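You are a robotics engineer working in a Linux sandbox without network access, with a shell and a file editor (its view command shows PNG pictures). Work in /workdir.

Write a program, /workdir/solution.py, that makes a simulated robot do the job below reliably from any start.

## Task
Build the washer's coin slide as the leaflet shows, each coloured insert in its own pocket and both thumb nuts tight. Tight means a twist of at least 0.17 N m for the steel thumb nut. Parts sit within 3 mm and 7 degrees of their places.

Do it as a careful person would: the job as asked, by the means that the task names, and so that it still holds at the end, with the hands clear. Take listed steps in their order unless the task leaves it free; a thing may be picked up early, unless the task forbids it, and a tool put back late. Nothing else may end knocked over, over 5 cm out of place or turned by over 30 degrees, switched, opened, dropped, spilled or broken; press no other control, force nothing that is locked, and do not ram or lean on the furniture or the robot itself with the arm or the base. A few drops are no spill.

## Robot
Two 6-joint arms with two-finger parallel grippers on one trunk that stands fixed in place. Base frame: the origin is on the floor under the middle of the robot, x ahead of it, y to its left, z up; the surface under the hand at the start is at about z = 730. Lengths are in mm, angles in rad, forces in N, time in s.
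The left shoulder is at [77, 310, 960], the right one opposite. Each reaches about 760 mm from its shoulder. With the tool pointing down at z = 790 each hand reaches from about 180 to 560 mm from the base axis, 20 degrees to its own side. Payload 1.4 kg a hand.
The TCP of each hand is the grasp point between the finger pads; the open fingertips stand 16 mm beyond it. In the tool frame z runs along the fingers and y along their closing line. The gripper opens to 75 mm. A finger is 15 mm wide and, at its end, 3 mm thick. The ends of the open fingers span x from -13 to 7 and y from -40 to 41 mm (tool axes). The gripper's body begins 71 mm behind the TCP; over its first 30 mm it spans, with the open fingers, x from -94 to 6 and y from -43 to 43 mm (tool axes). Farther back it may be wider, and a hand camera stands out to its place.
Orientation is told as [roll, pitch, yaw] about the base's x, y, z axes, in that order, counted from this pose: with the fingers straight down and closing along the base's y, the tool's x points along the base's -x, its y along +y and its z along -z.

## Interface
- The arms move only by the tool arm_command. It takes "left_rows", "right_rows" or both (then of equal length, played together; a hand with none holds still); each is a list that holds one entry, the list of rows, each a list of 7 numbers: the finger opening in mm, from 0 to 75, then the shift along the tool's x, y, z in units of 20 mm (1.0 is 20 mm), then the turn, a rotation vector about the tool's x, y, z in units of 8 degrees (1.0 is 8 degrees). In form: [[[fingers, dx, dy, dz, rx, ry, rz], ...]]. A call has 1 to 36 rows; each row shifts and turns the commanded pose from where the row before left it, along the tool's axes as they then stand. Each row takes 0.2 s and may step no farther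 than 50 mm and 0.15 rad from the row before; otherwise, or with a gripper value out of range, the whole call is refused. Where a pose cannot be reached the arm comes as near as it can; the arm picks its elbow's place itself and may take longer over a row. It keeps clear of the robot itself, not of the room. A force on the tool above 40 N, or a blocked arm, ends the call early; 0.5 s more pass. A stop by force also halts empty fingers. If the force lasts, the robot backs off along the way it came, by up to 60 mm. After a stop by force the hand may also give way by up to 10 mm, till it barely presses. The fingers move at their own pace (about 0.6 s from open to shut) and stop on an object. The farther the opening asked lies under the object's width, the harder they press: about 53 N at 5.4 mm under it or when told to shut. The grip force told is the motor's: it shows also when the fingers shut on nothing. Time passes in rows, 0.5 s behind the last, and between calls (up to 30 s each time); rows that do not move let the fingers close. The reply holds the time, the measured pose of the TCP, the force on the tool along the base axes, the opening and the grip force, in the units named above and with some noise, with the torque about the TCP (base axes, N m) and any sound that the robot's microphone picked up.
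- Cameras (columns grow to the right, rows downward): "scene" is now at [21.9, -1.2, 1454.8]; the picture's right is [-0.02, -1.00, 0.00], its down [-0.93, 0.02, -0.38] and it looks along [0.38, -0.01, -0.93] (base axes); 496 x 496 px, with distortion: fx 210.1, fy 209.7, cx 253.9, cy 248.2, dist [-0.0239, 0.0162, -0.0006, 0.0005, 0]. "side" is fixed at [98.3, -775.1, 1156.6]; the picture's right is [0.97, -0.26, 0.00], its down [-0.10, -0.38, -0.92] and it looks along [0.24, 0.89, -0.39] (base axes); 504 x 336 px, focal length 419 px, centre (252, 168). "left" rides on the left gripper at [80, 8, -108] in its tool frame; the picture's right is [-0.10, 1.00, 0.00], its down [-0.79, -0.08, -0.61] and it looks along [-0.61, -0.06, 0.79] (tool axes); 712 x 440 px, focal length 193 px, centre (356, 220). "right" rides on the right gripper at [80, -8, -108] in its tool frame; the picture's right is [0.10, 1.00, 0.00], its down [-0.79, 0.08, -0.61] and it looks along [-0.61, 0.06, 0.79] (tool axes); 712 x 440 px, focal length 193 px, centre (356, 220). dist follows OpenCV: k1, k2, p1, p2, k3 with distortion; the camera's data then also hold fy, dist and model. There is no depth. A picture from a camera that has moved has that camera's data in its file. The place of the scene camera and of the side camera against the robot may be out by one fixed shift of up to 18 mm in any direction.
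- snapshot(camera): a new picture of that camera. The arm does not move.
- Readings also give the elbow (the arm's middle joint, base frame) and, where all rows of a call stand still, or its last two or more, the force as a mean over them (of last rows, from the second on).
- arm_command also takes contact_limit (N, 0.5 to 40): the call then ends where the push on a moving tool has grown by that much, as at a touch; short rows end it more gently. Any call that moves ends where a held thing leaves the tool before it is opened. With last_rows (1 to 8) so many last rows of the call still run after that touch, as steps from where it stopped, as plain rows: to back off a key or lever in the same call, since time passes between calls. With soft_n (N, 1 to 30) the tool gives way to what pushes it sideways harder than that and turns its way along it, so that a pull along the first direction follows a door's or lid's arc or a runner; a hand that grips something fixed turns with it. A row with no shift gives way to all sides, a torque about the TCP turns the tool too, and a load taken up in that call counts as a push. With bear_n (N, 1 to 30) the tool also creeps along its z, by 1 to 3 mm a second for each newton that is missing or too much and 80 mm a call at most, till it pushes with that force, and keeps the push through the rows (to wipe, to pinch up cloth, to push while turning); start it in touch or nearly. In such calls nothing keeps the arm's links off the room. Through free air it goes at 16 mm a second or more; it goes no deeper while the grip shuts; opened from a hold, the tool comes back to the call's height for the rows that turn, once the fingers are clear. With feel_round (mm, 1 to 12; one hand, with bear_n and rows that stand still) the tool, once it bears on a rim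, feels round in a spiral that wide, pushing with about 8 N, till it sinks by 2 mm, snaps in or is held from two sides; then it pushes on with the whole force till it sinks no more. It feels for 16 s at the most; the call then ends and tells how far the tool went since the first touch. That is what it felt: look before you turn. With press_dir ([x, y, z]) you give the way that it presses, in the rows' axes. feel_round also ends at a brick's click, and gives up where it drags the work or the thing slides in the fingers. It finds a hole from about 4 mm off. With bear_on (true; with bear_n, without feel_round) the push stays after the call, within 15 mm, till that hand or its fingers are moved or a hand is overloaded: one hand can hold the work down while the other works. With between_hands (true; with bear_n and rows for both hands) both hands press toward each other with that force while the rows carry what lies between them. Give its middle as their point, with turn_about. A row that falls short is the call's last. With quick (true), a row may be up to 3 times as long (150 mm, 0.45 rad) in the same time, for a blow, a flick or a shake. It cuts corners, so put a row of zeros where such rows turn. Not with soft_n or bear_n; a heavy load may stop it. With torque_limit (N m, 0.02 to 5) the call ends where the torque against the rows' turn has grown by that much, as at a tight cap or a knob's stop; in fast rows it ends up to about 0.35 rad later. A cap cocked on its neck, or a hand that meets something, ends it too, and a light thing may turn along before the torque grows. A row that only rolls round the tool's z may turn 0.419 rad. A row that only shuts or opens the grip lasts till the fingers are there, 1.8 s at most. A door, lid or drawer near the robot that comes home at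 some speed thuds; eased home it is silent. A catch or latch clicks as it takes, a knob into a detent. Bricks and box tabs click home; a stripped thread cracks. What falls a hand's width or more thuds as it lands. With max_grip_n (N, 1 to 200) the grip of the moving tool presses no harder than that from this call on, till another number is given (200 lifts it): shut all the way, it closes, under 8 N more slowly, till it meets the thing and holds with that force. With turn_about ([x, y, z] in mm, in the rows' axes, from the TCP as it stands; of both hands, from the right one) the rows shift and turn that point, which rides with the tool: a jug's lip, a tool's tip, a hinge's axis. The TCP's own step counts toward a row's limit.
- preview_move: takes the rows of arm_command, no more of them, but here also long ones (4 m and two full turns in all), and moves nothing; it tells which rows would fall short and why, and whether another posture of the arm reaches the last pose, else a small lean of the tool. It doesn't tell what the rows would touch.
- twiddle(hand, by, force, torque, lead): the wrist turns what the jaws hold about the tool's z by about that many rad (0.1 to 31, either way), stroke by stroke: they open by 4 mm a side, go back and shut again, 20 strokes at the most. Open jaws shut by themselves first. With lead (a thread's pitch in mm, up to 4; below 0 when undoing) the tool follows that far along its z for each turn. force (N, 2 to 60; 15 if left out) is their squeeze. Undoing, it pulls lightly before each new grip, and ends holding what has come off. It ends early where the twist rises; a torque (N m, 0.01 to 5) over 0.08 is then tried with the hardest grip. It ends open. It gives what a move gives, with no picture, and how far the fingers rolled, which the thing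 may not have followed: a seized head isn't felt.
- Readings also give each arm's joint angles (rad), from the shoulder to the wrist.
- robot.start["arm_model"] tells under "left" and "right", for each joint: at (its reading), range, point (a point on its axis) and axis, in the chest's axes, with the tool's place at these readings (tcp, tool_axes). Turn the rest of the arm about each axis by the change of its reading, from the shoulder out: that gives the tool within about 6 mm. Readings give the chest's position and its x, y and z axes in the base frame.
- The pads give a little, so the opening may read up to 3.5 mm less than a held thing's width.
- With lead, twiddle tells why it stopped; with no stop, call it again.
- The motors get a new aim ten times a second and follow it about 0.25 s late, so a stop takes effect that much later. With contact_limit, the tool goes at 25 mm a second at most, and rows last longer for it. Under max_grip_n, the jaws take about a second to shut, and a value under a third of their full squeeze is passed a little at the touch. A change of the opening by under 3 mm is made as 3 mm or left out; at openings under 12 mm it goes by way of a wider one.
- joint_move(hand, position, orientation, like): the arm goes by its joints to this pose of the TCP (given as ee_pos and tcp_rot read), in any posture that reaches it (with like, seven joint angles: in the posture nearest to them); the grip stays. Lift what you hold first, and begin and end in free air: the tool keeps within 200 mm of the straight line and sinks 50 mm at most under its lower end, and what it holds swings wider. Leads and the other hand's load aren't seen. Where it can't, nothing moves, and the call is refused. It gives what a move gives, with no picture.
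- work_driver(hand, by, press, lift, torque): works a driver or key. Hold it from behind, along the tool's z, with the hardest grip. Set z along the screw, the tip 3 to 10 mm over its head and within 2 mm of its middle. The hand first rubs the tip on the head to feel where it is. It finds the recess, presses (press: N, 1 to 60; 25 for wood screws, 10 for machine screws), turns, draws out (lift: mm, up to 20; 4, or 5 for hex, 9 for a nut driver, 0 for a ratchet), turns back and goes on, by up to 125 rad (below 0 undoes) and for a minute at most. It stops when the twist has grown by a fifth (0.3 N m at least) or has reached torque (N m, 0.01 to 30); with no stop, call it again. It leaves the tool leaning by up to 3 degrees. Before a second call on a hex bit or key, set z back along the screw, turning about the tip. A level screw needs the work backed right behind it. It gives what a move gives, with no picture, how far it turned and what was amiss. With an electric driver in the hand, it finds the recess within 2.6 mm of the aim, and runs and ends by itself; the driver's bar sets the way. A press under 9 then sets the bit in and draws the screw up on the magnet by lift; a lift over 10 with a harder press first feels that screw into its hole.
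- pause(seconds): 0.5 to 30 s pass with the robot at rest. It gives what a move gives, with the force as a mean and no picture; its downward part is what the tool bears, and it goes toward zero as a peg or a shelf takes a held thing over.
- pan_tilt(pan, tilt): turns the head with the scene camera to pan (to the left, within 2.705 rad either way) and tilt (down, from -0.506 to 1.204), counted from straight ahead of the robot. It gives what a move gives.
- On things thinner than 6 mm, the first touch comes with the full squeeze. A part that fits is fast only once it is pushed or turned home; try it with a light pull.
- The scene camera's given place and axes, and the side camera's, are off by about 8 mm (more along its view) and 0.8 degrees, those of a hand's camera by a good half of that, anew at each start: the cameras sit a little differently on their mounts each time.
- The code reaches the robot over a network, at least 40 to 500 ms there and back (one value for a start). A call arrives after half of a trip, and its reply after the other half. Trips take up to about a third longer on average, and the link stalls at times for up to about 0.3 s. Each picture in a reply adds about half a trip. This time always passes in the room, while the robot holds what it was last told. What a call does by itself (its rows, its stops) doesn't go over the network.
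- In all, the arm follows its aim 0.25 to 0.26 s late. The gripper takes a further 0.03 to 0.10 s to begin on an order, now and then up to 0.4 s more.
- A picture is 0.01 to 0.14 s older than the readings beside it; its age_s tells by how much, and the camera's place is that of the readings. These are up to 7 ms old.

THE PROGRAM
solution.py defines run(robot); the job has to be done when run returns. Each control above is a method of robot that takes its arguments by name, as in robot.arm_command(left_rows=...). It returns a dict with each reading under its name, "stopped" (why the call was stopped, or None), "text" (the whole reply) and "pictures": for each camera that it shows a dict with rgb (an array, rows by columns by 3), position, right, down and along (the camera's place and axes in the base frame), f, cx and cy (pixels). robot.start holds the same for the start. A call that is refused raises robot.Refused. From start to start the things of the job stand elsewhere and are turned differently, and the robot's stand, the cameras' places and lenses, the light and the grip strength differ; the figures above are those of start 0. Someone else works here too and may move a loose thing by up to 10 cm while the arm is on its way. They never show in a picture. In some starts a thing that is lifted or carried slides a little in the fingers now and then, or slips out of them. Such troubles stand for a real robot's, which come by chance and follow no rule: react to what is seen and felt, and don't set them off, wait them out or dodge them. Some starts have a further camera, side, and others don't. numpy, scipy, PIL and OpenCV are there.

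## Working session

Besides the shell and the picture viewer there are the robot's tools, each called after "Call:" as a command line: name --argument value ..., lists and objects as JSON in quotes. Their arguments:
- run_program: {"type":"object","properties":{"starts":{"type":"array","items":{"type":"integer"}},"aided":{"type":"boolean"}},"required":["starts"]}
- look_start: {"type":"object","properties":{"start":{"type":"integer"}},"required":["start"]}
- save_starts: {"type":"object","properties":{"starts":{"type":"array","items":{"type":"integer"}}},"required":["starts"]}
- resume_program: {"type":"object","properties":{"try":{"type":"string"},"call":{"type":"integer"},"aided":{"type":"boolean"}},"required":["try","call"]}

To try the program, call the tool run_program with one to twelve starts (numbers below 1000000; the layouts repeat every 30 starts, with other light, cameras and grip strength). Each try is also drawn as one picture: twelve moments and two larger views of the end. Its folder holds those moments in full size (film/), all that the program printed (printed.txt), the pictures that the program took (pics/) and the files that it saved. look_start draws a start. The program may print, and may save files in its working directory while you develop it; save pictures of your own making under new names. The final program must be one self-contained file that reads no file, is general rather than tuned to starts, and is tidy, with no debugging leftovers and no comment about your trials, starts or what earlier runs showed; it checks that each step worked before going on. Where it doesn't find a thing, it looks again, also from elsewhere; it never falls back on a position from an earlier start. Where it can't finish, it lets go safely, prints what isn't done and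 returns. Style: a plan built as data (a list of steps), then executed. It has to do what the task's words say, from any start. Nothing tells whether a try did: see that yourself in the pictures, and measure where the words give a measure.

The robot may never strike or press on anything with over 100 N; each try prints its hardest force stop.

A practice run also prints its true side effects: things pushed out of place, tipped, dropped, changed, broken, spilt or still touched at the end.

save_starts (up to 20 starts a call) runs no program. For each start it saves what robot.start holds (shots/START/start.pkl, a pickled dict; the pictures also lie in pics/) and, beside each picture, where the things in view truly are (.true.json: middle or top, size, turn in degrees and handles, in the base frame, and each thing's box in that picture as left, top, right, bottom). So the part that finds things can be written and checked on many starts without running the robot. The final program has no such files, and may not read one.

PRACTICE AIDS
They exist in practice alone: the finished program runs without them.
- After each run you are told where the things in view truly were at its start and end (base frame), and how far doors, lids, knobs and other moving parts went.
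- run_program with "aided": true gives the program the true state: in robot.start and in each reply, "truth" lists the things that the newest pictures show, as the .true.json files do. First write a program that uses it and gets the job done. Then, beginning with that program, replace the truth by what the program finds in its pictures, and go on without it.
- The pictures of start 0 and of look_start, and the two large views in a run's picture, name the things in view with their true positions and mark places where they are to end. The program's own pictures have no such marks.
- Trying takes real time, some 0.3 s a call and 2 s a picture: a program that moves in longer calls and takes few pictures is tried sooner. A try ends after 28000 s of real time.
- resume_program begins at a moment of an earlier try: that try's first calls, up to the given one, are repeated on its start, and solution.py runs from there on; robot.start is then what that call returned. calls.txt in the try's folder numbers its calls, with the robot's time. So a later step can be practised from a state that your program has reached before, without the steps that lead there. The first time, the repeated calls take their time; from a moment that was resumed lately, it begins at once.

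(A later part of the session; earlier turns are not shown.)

View /workdir/v/a.png

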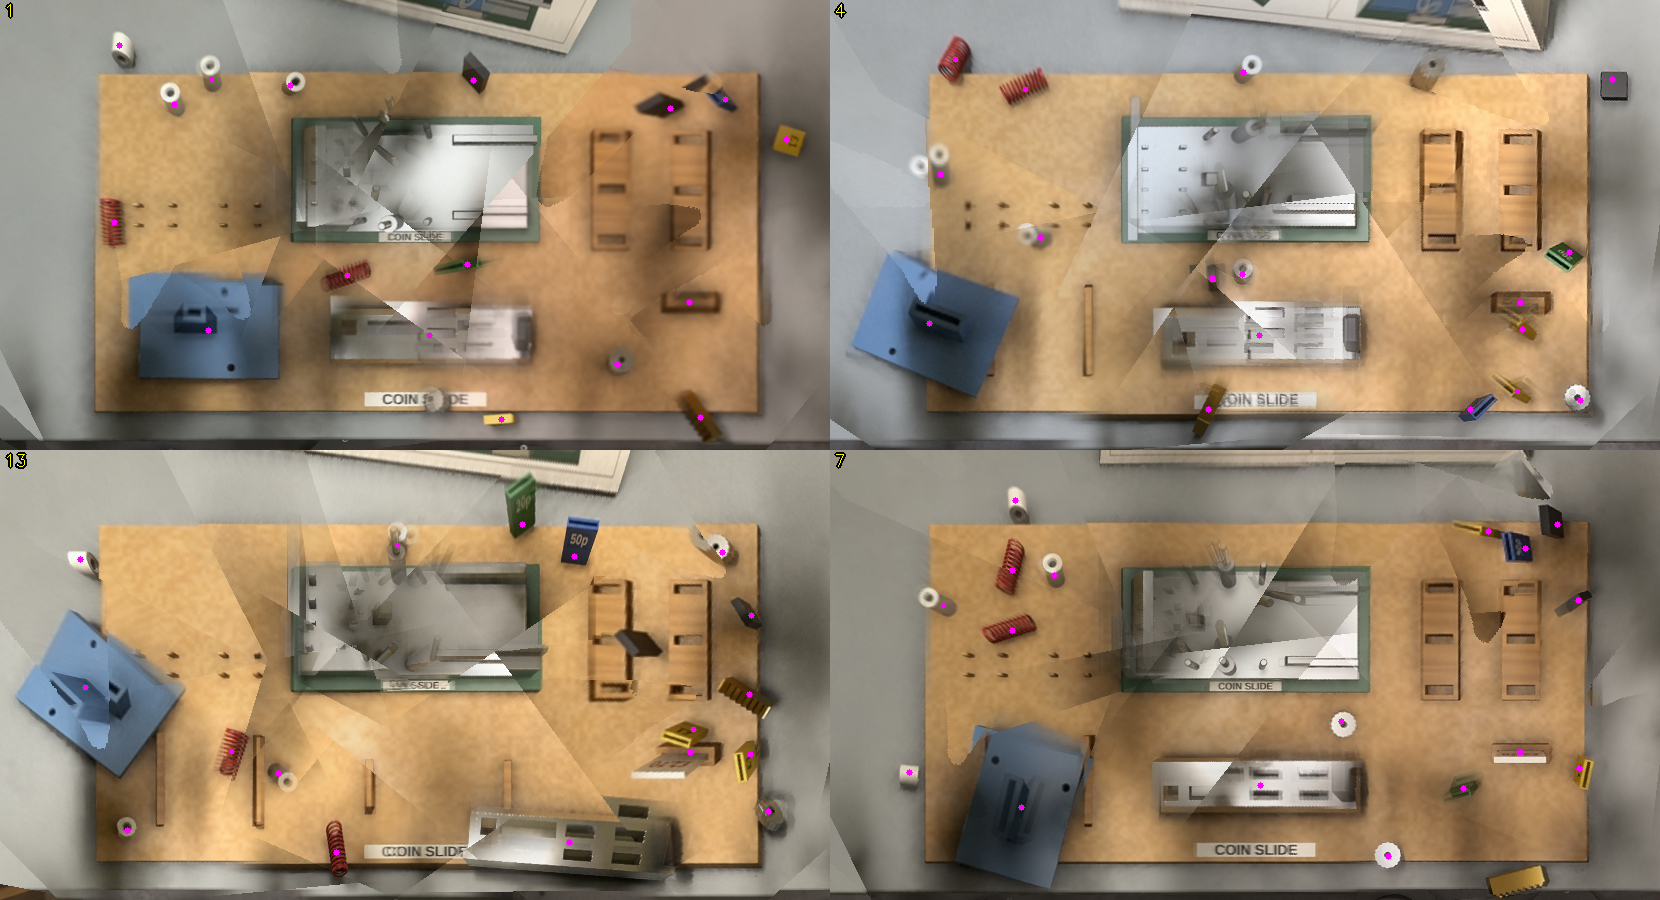

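```bash
cd /workdir && ls && wc -l src/*.py && cat mk.sh steps.py exp_a.py ed.py
```

```text
__pycache__
ba0.pkl
ba1.py
ba2.py
ed.py
exp_a.py
exp_joint.py
exp_joint2.py
exp_play.py
exp_prev.py
exp_survey.py
f1.py
finger.pkl
g0.pkl
g1.pkl
g2.pkl
g3.pkl
gauge.py
geo.py
h1.py
h2.py
hpar.pkl
kfit.pkl
kfit.py
kfit2.py
kfit3.py
kin.py
lib.py
match0.pkl
mk.sh
mont.py
o2.py
ortho.py
p1.py
p2.pkl
p2.py
p3.py
p4.py
p5.py
p6.py
pics
play.pkl
plot.py
reach1.py
rect_leaf.py
runs
shots
solution.py
src
start0
steps.py
t1.py
t10.py
t11.py
t12.py
t13.py
t14.py
t15.py
t16.py
t17.py
t18.py
t19.py
t2.py
t20.py
t21.py
t22.py
t23.py
t24.py
t25.py
t26.py
t27.log
t27.py
t28.py
t29.py
t3.py
t30.py
t31.py
t32.py
t33.py
t34.py
t35.py
t36.py
t37.py
t38.py
t39.py
t4.py
t40.py
t41.py
t42.py
t43.py
t44.py
t45.py
t46.py
t47.py
t48.py
t49.py
t5.py
t50.py
t51.py
t52.py
t6.py
t7.py
t8.py
t9.py
tiles.py
tstat.py
v
vtools.py
zoom.py
   170 src/a_geom.py
   143 src/b_shape.py
   167 src/c_models.py
   135 src/c_parts.py
   295 src/d_vision.py
   312 src/e_arm.py
    59 src/f_views.py
   233 src/g_find.py
   195 src/h_bench.py
   188 src/i_plan.py
   253 src/j_work.py
    35 src/k_steps.py
    71 src/x_dev.py
  2256 total
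#!/bin/bash
cd /workdir; cat src/[a-w]_*.py src/x_dev.py "$@" > solution.py; python -m py_compile solution.py
STEPS=[4,14,15,16]

WANT=[COVER,CARRIER,PLATE,BLUE,GREEN,SPRING,SPRING,YELLOW,YELLOW,RATCHET,BLACK,BLACK]+[ROLLER]*4+[NUT,NUT]
def run(robot):
    import traceback
    robot=Spy(robot);SPY.append(robot);t0=time.process_time();t1=time.time()
    b=Builder(robot,WANT)
    try:
        b.explore()
        note('missing',[k.name for k in b.missing()])
        for k in STEPS:
            try: b.carry_out(PLAN[k])
            except Unfinished as e: note('UNFINISHED',e);print(e)
        b.park(b.active)
    except Exception: note(traceback.format_exc()[-900:]);print(NOTES[-1][-200:])
    dump(b)
    print('cpu',round(time.process_time()-t0),'real',round(time.time()-t1))
def sub(f,*pairs):
    p='/workdir/src/'+f;s=open(p).read()
    for a,b in zip(pairs[::2],pairs[1::2]):
        assert s.count(a)==1,(f,s.count(a),a)
        s=s.replace(a,b)
    open(p,'w').write(s)
def between(f,a,b,new):
    """replace from a up to (not including) b; b None = end"""
    p='/workdir/src/'+f;s=open(p).read();assert s.count(a)==1,(f,a);i=s.index(a);j=len(s) if b is None else s.index(b,i+1)
    open(p,'w').write(s[:i]+new+s[j:])
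```

```bash
cd /workdir && cat src/a_geom.py src/b_shape.py src/c_models.py
```

```text
import copy
import itertools
import math
from functools import lru_cache
from itertools import product

import numpy as np
import cv2
from scipy.spatial.transform import Rotation


class Mishap(Exception):
    """A part is not where it was thought to be."""


class Unfinished(Exception):
    """The job can't go on."""


def note(*words):
    pass


# ---------------------------------------------------------------- poses

DEG = math.pi / 180
UP = np.array([0.0, 0.0, 1.0])
HOME = np.eye(4)
LEVEL = np.eye(6)[[0, 1, 5]]
TOOL_DOWN = np.diag([-1.0, 1.0, -1.0])


def rot(vector):
    return cv2.Rodrigues(np.asarray(vector, float))[0]


def rotvec(matrix):
    return Rotation.from_matrix(matrix).as_rotvec()


def rx(a):
    return rot([a, 0, 0])


def ry(a):
    return rot([0, a, 0])


def rz(a):
    return rot([0, 0, a])


def pose(position=(0, 0, 0), turn=None):
    T = np.eye(4)
    T[:3, 3] = position
    if turn is not None:
        T[:3, :3] = turn
    return T


def inv(T):
    return pose(-T[:3, :3].T @ T[:3, 3], T[:3, :3].T)


def apply(T, points):
    return np.asarray(points, float) @ T[:3, :3].T + T[:3, 3]


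def nudged(T, twist, pivot):
    """T shifted by twist[:3] and turned by twist[3:] about the pivot."""
    turn = rot(twist[3:])
    return pose(turn @ (T[:3, 3] - pivot) + pivot + twist[:3], turn @ T[:3, :3])


def twist_between(T, T0, pivot):
    """The twist about the pivot that takes T0 to T."""
    D = T @ inv(T0)
    return np.r_[apply(D, pivot) - pivot, rotvec(D[:3, :3])]


def doubts(turn, shifts, turns):
    """The covariance of a twist, given as spreads along the axes of a frame."""
    frame = np.kron(np.eye(2), turn)
    return frame @ np.diag(np.r_[shifts, turns] ** 2) @ frame.T


def unit(v):
    v = np.asarray(v, float)
    return v / (np.linalg.norm(v, axis=-1, keepdims=True) + 1e-12)


def wrap(a):
    return (a + math.pi) % (2 * math.pi) - math.pi


def tool_turn(yaw, tilt=0.0):
    """Fingers down, closing level; they lean by tilt toward the heading yaw."""
    return rz(yaw) @ ry(-tilt) @ TOOL_DOWN


# ---------------------------------------------------------------- kinematics

SIDE = {"left": 1.0, "right": -1.0}
JOINT_LOW = np.array([-2.583, -1.536, 0.035, -1.536, 0.035, -2.059])
JOINT_HIGH = np.array([3.019, 2.059, 3.054, 1.536, 3.107, 2.059])
UPPER_ARM, FOREARM, FOREARM_BEND = 264.0, math.hypot(245, 60), math.atan2(60, 245)
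WRIST, WRIST_TO_TCP = 74.0, np.array([44.0, 0.0, 166.2])


def chain(hand, q):
    """Tool pose, and a point and the axis of each joint, at the joint angles q."""
    s = SIDE[hand]
    R = rz(-s * q[0])
    foot = np.array([60.0, 300.0 * s, 960.0])
    pitch_axis = R[:, 1]
    shoulder = foot + 20 * R[:, 0]
    elbow = shoulder + R @ ry(q[1]) @ [0, 0, UPPER_ARM]
    cuff = elbow + R @ ry(q[1] + q[2] - FOREARM_BEND) @ [0, 0, FOREARM]
    R = R @ ry(q[1] + q[2] + q[3])
    wrist = cuff + WRIST * R[:, 2]
    swing_axis = -s * R[:, 0]
    R = R @ rx(-s * q[4]) @ ry(q[5])
    roll_axis = R[:, 1]
    R = R @ rx(s * math.pi / 2)
    points = np.array([foot, shoulder, elbow, cuff, wrist, wrist])
    axes = np.array([[0, 0, -s], pitch_axis, pitch_axis, pitch_axis, swing_axis, roll_axis])
    return pose(wrist + R @ WRIST_TO_TCP, R), points, axes


def forward(hand, q):
    """Tool poses at joint angles (..., 6)."""
    s, (heading, lift, elbow, cuff, swing, roll) = SIDE[hand], np.reshape(q, (-1, 6)).T
    slopes = np.array([lift, lift + elbow - FOREARM_BEND, lift + elbow + cuff])
    out, up = ([UPPER_ARM, FOREARM, WRIST] @ f(slopes) for f in (np.sin, np.cos))
    T = np.tile(HOME, (len(out), 1, 1))
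    if len(T):
        T[:, :3, :3] = (Rotation.from_euler("ZYX", np.c_[-s * heading, slopes[2], -s * swing])
                        * Rotation.from_rotvec(np.outer(roll, [0, 1, 0]))).as_matrix() @ rx(s * math.pi / 2)
    wrist = np.c_[60 + (20 + out) * np.cos(heading), s * (300 - (20 + out) * np.sin(heading)), 960 + up]
    T[:, :3, 3] = wrist + T[:, :3, :3] @ WRIST_TO_TCP
    return T.reshape(np.shape(q)[:-1] + (4, 4))


def jacobian(hand, q):
    T, points, axes = chain(hand, q)
    return np.vstack([np.cross(axes, T[:3, 3] - points).T, axes.T])


def inverse(hand, T, offsets=np.zeros(6)):
    """Joint readings for tool poses (..., 4, 4), and how far (rad) they stay inside the limits."""
    s = SIDE[hand]
    R = T[..., :3, :3]
    w = T[..., :3, 3] - R @ WRIST_TO_TCP - [60.0, 300.0 * s, 960.0]
    heading = np.arctan2(w[..., 1], w[..., 0])
    c, n = np.cos(heading)[..., None], np.sin(heading)[..., None]
    out, side, up = c * R[..., 0, :] + n * R[..., 1, :], c * R[..., 1, :] - n * R[..., 0, :], R[..., 2, :]
    pitch = np.arctan2(out[..., 2], up[..., 2]) % (2 * math.pi)
    swing = np.arccos(np.clip(-s * side[..., 2], -1, 1))
    across = np.cos(pitch)[..., None] * out - np.sin(pitch)[..., None] * up
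    roll = np.arctan2(s * across[..., 1], across[..., 0])
    a = np.hypot(w[..., 0], w[..., 1]) - 20 - WRIST * np.sin(pitch)
    b = w[..., 2] - WRIST * np.cos(pitch)
    cos_bend = (a * a + b * b - UPPER_ARM ** 2 - FOREARM ** 2) / (2 * UPPER_ARM * FOREARM)
    bend = np.arccos(np.clip(cos_bend, -1, 1))
    lift = np.arctan2(a, b) - np.arctan2(FOREARM * np.sin(bend), UPPER_ARM + FOREARM * np.cos(bend))
    elbow = bend + FOREARM_BEND
    q = np.stack([-s * heading, lift, elbow, pitch - lift - elbow, swing, roll], -1) - offsets
    room = np.minimum(q - JOINT_LOW, JOINT_HIGH - q).min(-1)
    stretch = 0.7 * (bend - np.maximum(cos_bend - 1, 0) - 0.2 - max(offsets[2], 0))
    return q, np.minimum(room, stretch)


# ---------------------------------------------------------------- shapes and their edges

FACES = 12


def rectangle(x0, x1, y0, y1):
    return np.array([[x0, y0], [x1, y0], [x1, y1], [x0, y1]], float)


def circle(x, y, radius, count):
    a = (np.arange(count) + 0.5) * 2 * math.pi / count
    return np.c_[x + radius * np.cos(a), y + radius * np.sin(a)]


def raised(outline, z):
    return np.c_[outline, np.full(len(outline), z)]


class Shape:
    """A rigid thing made of convex solids, with points sampled along the edges that a camera sees.

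    A row of edges holds: point, tangent, length of edge per point, sharpness, two face normals.
    An edge with no sharpness stands for a texture, which has a direction but no exact place."""

    def __init__(self, spacing):
        self.spacing = spacing
        self.solids = []
        self.edges = np.zeros((0, 14))
        self.posts = np.zeros((0, 6))

    def steps(self, length, least=1):
        count = max(least, int(length / self.spacing + 0.77))
        return (np.arange(count)[:, None] + 0.5) / count

    def line(self, a, b, normal, other, sharpness=1.0):
        length = np.linalg.norm(b - a)
        t = self.steps(length)
        rest = np.r_[(b - a) / length, length / len(t), sharpness, normal, other]
        self.edges = np.vstack([self.edges, np.c_[a + t * (b - a), np.tile(rest, (len(t), 1))]])

    def solid(self, low, high, edges=("low", "high", "side")):
        """The convex solid between two outlines."""
        corners, count = np.vstack([low, high]), len(low)
        middle = corners.mean(0)
        cap = np.cross(low[1] - low[0], low[2] - low[1])
        normals = unit(np.vstack([np.cross(np.roll(low, -1, 0) - low, high - low), cap, cap]))
        points = np.vstack([low, low[0], high[0]])
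        normals *= np.sign(((points - middle) * normals).sum(1))[:, None]
        planes = np.c_[normals, -(normals * points).sum(1)]
        self.solids.append((planes, corners, middle, np.linalg.norm(corners - middle, axis=1).max()))
        for i, j in zip(range(count), np.roll(range(count), -1)):
            if "low" in edges:
                self.line(low[i], low[j], normals[i], normals[count])
            if "high" in edges:
                self.line(high[i], high[j], normals[i], normals[count + 1])
            if "side" in edges:
                self.line(low[j], high[j], normals[i], normals[j])
        return self

    def box(self, x0, x1, y0, y1, z0, z1, chamfer=0.0, **options):
        """A box, whose foot may be chamfered."""
        outline, c = rectangle(x0, x1, y0, y1), chamfer
        if c:
            self.solid(raised(rectangle(x0 + c, x1 - c, y0 + c, y1 - c), z0), raised(outline, z0 + c),
                       ("low", "side"))
        return self.solid(raised(outline, z0 + c), raised(outline, z1), **options)

    def rim(self, x0, x1, y0, y1, z):
        """The outline of a pocket or a label in a level face."""
        points = raised(rectangle(x0, x1, y0, y1), z)
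        for a, b in zip(points, np.roll(points, -1, 0)):
            self.line(a, b, UP, UP)
        return self

    def ring(self, x, y, radius, z, facing=1.0, outer=False):
        count = len(self.steps(2 * math.pi * radius, 12))
        out, normal = raised(circle(0, 0, 1, count), 0), np.tile(facing * UP, (count, 1))
        sizes = np.tile([2 * math.pi * radius / count, 1], (count, 1))
        rows = np.c_[[x, y, z] + radius * out, np.cross(UP, out), sizes, normal, out if outer else normal]
        self.edges = np.vstack([self.edges, rows])
        return self

    def post(self, x, y, radius, z0, z1):
        """An upright cylinder."""
        outline = circle(x, y, radius, FACES)
        self.solid(raised(outline, z0), raised(outline, z1), ())
        t = self.steps(z1 - z0).ravel()
        rows = [[x, y, z0 + s * (z1 - z0), radius, side, (z1 - z0) / len(t)] for s in t for side in (-1, 1)]
        self.posts = np.vstack([self.posts, rows])
        return self.ring(x, y, radius, z0, -1, outer=True).ring(x, y, radius, z1, 1, outer=True)

    def skin(self):
        """Points along the edges of all the solids, and across their undersides."""
        points = []
        for _, corners, _, _ in self.solids:
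            low, high = np.split(corners, 2)
            for a, b in zip(np.vstack([low, high, low, low[:2]]),
                            np.vstack([np.roll(low, 1, 0), np.roll(high, 1, 0), high, low[len(low) // 2:][:2]])):
                points.append(np.linspace(a, b, int(np.linalg.norm(b - a) / (1.3 * self.spacing)) + 2))
        return np.unique(np.vstack(points).round(2), axis=0)

    def seen_from(self, eye):
        """Point, tangent and length of each bit of edge that the shape shows to the eye."""
        e, p = self.edges, self.posts
        to_eye = unit(eye - e[:, :3])
        e = e[np.maximum((to_eye * e[:, 8:11]).sum(1), (to_eye * e[:, 11:14]).sum(1)) > 0.05]
        away = eye[:2] - p[:, :2]
        ratio = np.minimum(p[:, 3] / (np.hypot(*away.T) + 1e-9), 1)
        a = np.arctan2(away[:, 1], away[:, 0]) + p[:, 4] * np.arccos(ratio)
        flanks = np.c_[p[:, :3] + p[:, 3:4] * np.c_[np.cos(a), np.sin(a), 0 * a],
                       np.tile(UP, (len(p), 1)), p[:, 5], np.ones(len(p))][ratio < 0.8]
        rows = np.vstack([e[:, :8], flanks])
        return rows[~self.hides(rows[:, :3], eye, -0.25)]

    def hides(self, points, eye, grow):
        """Which of the points lie behind or inside the shape, seen from the eye."""
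        hidden = np.zeros(len(points), bool)
        rays = points - eye
        lengths = (rays * rays).sum(1) + 1e-9
        for planes, _, middle, reach in self.solids:
            offset = middle - eye
            along = rays @ offset
            share = np.clip(along / lengths, 0, 1)
            gap = offset @ offset - share * (2 * along - share * lengths)
            near = np.flatnonzero(gap < (reach + 2 * max(grow, 0)) ** 2)
            if len(near):
                a = points[near] @ planes[:, :3].T + planes[:, 3] - grow
                b = planes[:, :3] @ eye + planes[:, 3] - grow
                t = a / np.where(a == b, 1e-9, a - b)
                enter = np.where(a > 0, np.where(b < 0, t, 2), 0).max(1)
                leave = np.where((a <= 0) & (b > 0), t, 1).min(1)
                hidden[near[enter < leave]] = True
        return hidden

    def holds(self, points, grow):
        """Which of the points (..., 3) lie inside the shape."""
        held = np.zeros(points.shape[:-1], bool)
        for planes, corners, _, _ in self.solids:
            near = points[..., 0] < corners[:, 0].max() + abs(grow)
            held[near] |= (points[near] @ planes[:, :3].T + planes[:, 3]).max(-1) < grow
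        return held


# ---------------------------------------------------------------- the work place
# The work frame has its origin on the board, midway between the two studs; x points away from the robot.

BOARD_HEIGHT = 740.0
TABLE_Z, FLOOR_Z = -10.0, 20.0
BOARD = (-230.0, 110.0, -355.0, 305.0)
TABLE = (-257.0, 460.0, -620.0, 580.0)
PLINTH = (-62.0, 62.0, -139.0, 109.0)
HOUSING = (-49.0, 49.0, -126.0, 100.6)
PINS = [(38.6, 30.0), (38.6, -30.0), (-38.6, 30.0), (-38.6, -30.0)]
STUDS = [(40.0, 0.0), (-40.0, 0.0)]
PILLAR_TOP, STUD_TOP = 46.2, 63.5
HOLDER = (-121.8, -290.3)
LABELS = [(-225.1, -211.0, -85.2, 35.0, 0.0), (-60.3, -51.0, -50.2, 20.1, 7.9)]


def fixture_shape():
    """The board with its wooden rests, and the housing on its green plinth."""
    shape = Shape(6.0).box(*BOARD, TABLE_Z, 0).rim(*LABELS[0])
    shape.spacing = 3.5
    for y in (-210.2, -290.2):
        shape.box(-69.6, 49.8, y - 18.8, y + 18.8, 0, 7.8)
        for x in (-60, -10, 40):
            shape.rim(x - 4.8, x + 4.8, y - 13.8, y + 13.8, 7.8)
    x, y = HOLDER
    for side in (-1, 1):
        shape.box(*sorted((x + side * 3.1, x + side * 9.1)), y - 28.1, y + 28.1, 0, 11.6)
        shape.box(x - 3.1, x + 3.1, *sorted((y + side * 22.1, y + side * 28.1)), 0, 11.6, edges=("high",))
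    for x0, x1, y in ((-195, -105, 141.8), (-195, -105, 239.8), (-200, -133.2, 33.0), (-200, -133.2, -107.1)):
        shape.box(x0, x1, y - 3.8, y + 3.8, 0, 7.6)
    shape.box(*PLINTH, 0, 7.9).rim(*LABELS[1]).box(*HOUSING, 7.9, FLOOR_Z)
    shape.box(-49, 49, 92.4, 100.6, FLOOR_Z, 46.0).box(-6.2, 6.2, 21.7, 33.3, FLOOR_Z, 28.8)
    for side in (-1, 1):
        shape.box(*sorted((side * 30.4, side * 36.6)), -126.0, -51.4, FLOOR_Z, 29.0)
    shape.spacing = 2.5
    for x, y in PINS:
        shape.post(x, y, 2.9, FLOOR_Z, 45.0)
    for x, y in STUDS:
        shape.post(x, y, 6.85, FLOOR_Z, PILLAR_TOP).post(x, y, 2.9, PILLAR_TOP, STUD_TOP)
    for x, y in product((-29.1, -9.2, 9.2, 29.1), (52.0, 86.1)):
        shape.box(x - 1.3, x + 1.3, y - 3, y + 3, FLOOR_Z, 27.0)
    for x, y in product((-44.0, -24.0), (143.0, 177.0, 228.0, 262.0)):
        shape.box(x - 1.3, x + 1.3, y - 3, y + 3, 0, 7.3)
    return shape


FIXTURE = fixture_shape()

# ---------------------------------------------------------------- the gripper

# Along a finger: z, x of its back edge, x of its front face, thickness.
FINGER = np.array([[16, -5.0, 5.9, 2.7], [12, -9.2, 5.8, 3.5], [4, -16.3, 6.0, 4.9], [-6, -23.7, 5.5, 7.0],
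                   [-18, -36.0, 6.2, 10.2], [-32, -57.0, 6.2, 16.2], [-44, -77.0, 6.0, 21.7],
                   [-54, -92.0, 7.0, 24.2], [-71, -94.0, 7.0, 25.0]])
FULL_OPENING = 75.0
CAMERA_MOUNT = {"left": pose([80.92, 8.28, -107.58], rot([-0.4969, -0.5476, 1.6012])),
                "right": pose([79.86, -7.46, -107.56], rot([-0.5341, -0.4838, 1.4144]))}


def finger_section(row, side, opening):
    z, back, front, thickness = row
    return raised(rectangle(back, front, side * opening / 2, side * (opening / 2 + thickness)), z)


@lru_cache(maxsize=None)
def gripper_shape(opening):
    """What the gripper hides from its camera, with the outline of its fingers as edges."""
    shape = Shape(2.0).box(-94, 10, -48, 48, -101, -60, edges=()).box(-84, -4, -38, 38, -220, -101, edges=())
    for side in (-1, 1):
        sections = [finger_section(row, side, opening) for row in FINGER]
        for low, high in zip(sections, sections[1:]):
            shape.solid(low, high, ())
        outline = [s[2] for s in sections[6::-1]] + [sections[0][1]]
        outline += [s[0] for s in sections[:5]] if opening > 40 else []
        for a, b in zip(outline, outline[1:]):
            shape.line(a, b, unit([1, 0, -1]), unit([1, 0, -1]))
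    return shape


@lru_cache(maxsize=None)
def gripper_points(opening, hand=None):
    """Points over the gripper, and over a hand's camera: x, y, z and the level of the terrain that each has to clear."""
    points = []
    for z in (16, 12, 8, 3, -3, -10, -19, -30, -42, -54, -68):
        back, front, thickness = (np.interp(-z, -FINGER[:, 0], FINGER[:, k]) for k in (1, 2, 3))
        level = 0 if z > -15 else 1
        across = np.linspace(back - 1, front + 0.5, 2 + int((front - back) / (7 + 8 * level)))
        for x, y, side in product(across, (0.8, thickness), (-1, 1)):
            points.append([x, side * (opening / 2 + y), z, level])
    points += [[x, y, z, 2] for x, y, z in product((-94, -69, -44, -19, 6), (-43, -15, 15, 43), (-71, -101))]
    points += [[x, y, z, 2] for (x, y), z in product(circle(-44, 0, 36, 8), (-130, -165, -200))]
    if hand:
        box = apply(CAMERA_MOUNT[hand], list(product((-11, 0, 11), (-11, 0, 11), (-5, -16, -27))))
        points += [[*point, 1] for point in np.vstack([box, np.linspace([-10, 0, -115], box[-2], 8)])]
    return np.array(points)


# ---------------------------------------------------------------- heights, for keeping clear of things

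GROUND_CORNER, GROUND_CELLS = np.array([-720.0, -800.0]), (1200, 1600)
SIDE_MARGINS, HEIGHT_MARGINS = (1, 4, 10), np.array([0.8, 3.0, 6.0])


def cells(points):
    i = np.clip((points[..., 0] - GROUND_CORNER[0]).astype(np.int32), 0, GROUND_CELLS[0] - 1)
    return i, np.clip((points[..., 1] - GROUND_CORNER[1]).astype(np.int32), 0, GROUND_CELLS[1] - 1)


def stamp(heights, shape, T):
    """Raises a map of heights (1 mm cells) to the top of the shape."""
    for planes, corners, _, _ in shape.solids:
        corners, planes = apply(T, corners), planes @ inv(T)
        (i0, j0), (i1, j1) = cells(corners.min(0) - 1), cells(corners.max(0) + 2)
        x = (np.arange(i0, i1) + GROUND_CORNER[0] + 0.5)[:, None].astype(np.float32)
        y = (np.arange(j0, j1) + GROUND_CORNER[1] + 0.5)[None, :].astype(np.float32)
        top, bottom = np.full((i1 - i0, j1 - j0), corners[:, 2].max(), np.float32), corners[:, 2].min()
        for a, b, c, d in planes:
            level = -(a * x + b * y + d - 0.3 * math.hypot(a, b)) / (c if abs(c) > 1e-4 else 1e-4)
            top, bottom = (top, np.maximum(bottom, level)) if c <= -1e-4 else (np.minimum(top, level), bottom)
        patch = heights[i0:i1, j0:j1]
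        np.maximum(patch, np.where(top >= bottom, top, TABLE_Z), out=patch, casting="unsafe")
    return heights


def height_map(bodies, start=None):
    heights = np.full(GROUND_CELLS, TABLE_Z, np.float32) if start is None else start.copy()
    for shape, T in bodies:
        stamp(heights, shape, T)
    return heights


class Terrain:
    """A map of heights: as it is, a little shrunk, and widened by a few margins."""

    def __init__(self, heights):
        self.heights, self.supports = heights, cv2.erode(heights, np.ones((3, 3), np.uint8))
        self.levels = np.stack([cv2.dilate(heights, cv2.getStructuringElement(cv2.MORPH_ELLIPSE, (2 * m + 1,) * 2))
                                for m in SIDE_MARGINS])

    def depth(self, poses, points, wider=0):
        """How far the points, carried by each of the poses, would have to rise to be clear."""
        poses, own = poses.astype(np.float32), points[:, 3].astype(int)
        placed = points[:, :3].astype(np.float32) @ poses[..., :3, :3].swapaxes(-1, -2) + poses[..., None, :3, 3]
        i, j = cells(placed)
        return (self.levels[np.minimum(own + wider, 2), i, j] + HEIGHT_MARGINS[own] - placed[..., 2]).max(-1)


def deck_shape():
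    """The robot's own deck, mast and shoulders, in the base frame."""
    shape = Shape(50.0).box(-160, 155, -445, 445, 790, 851, edges=()).box(-160, 60, -70, 70, 700, 1400, edges=())
    for y in (-300, 300):
        shape.box(-20, 95, y - 60, y + 60, 851, 940, edges=()).box(-20, 118, y - 65, y + 65, 940, 1000, edges=())
    return shape


def meets_body(hand, tools, opening, margin):
    """Which of the tool poses, given in the base frame, bring the gripper within a margin of the robot's body."""
    points, met = gripper_points(round(opening), hand)[:, :3], tools[:, 0, 3] < 330
    met[met] = DECK.holds(points @ tools[met, :3, :3].swapaxes(1, 2) + tools[met, None, :3, 3], margin).any(-1)
    return met


DECK = deck_shape()
LEAFLET_OUTLINE = np.array([[0, -210, 0], [0, 210, 0], [148.5, 210, 257], [148.5, -210, 257]])
LEAFLET = Shape(50.0).solid(raised(rectangle(-9, 170, -213, 213), TABLE_Z), raised(rectangle(148, 170, -213, 213), 262), ())
```

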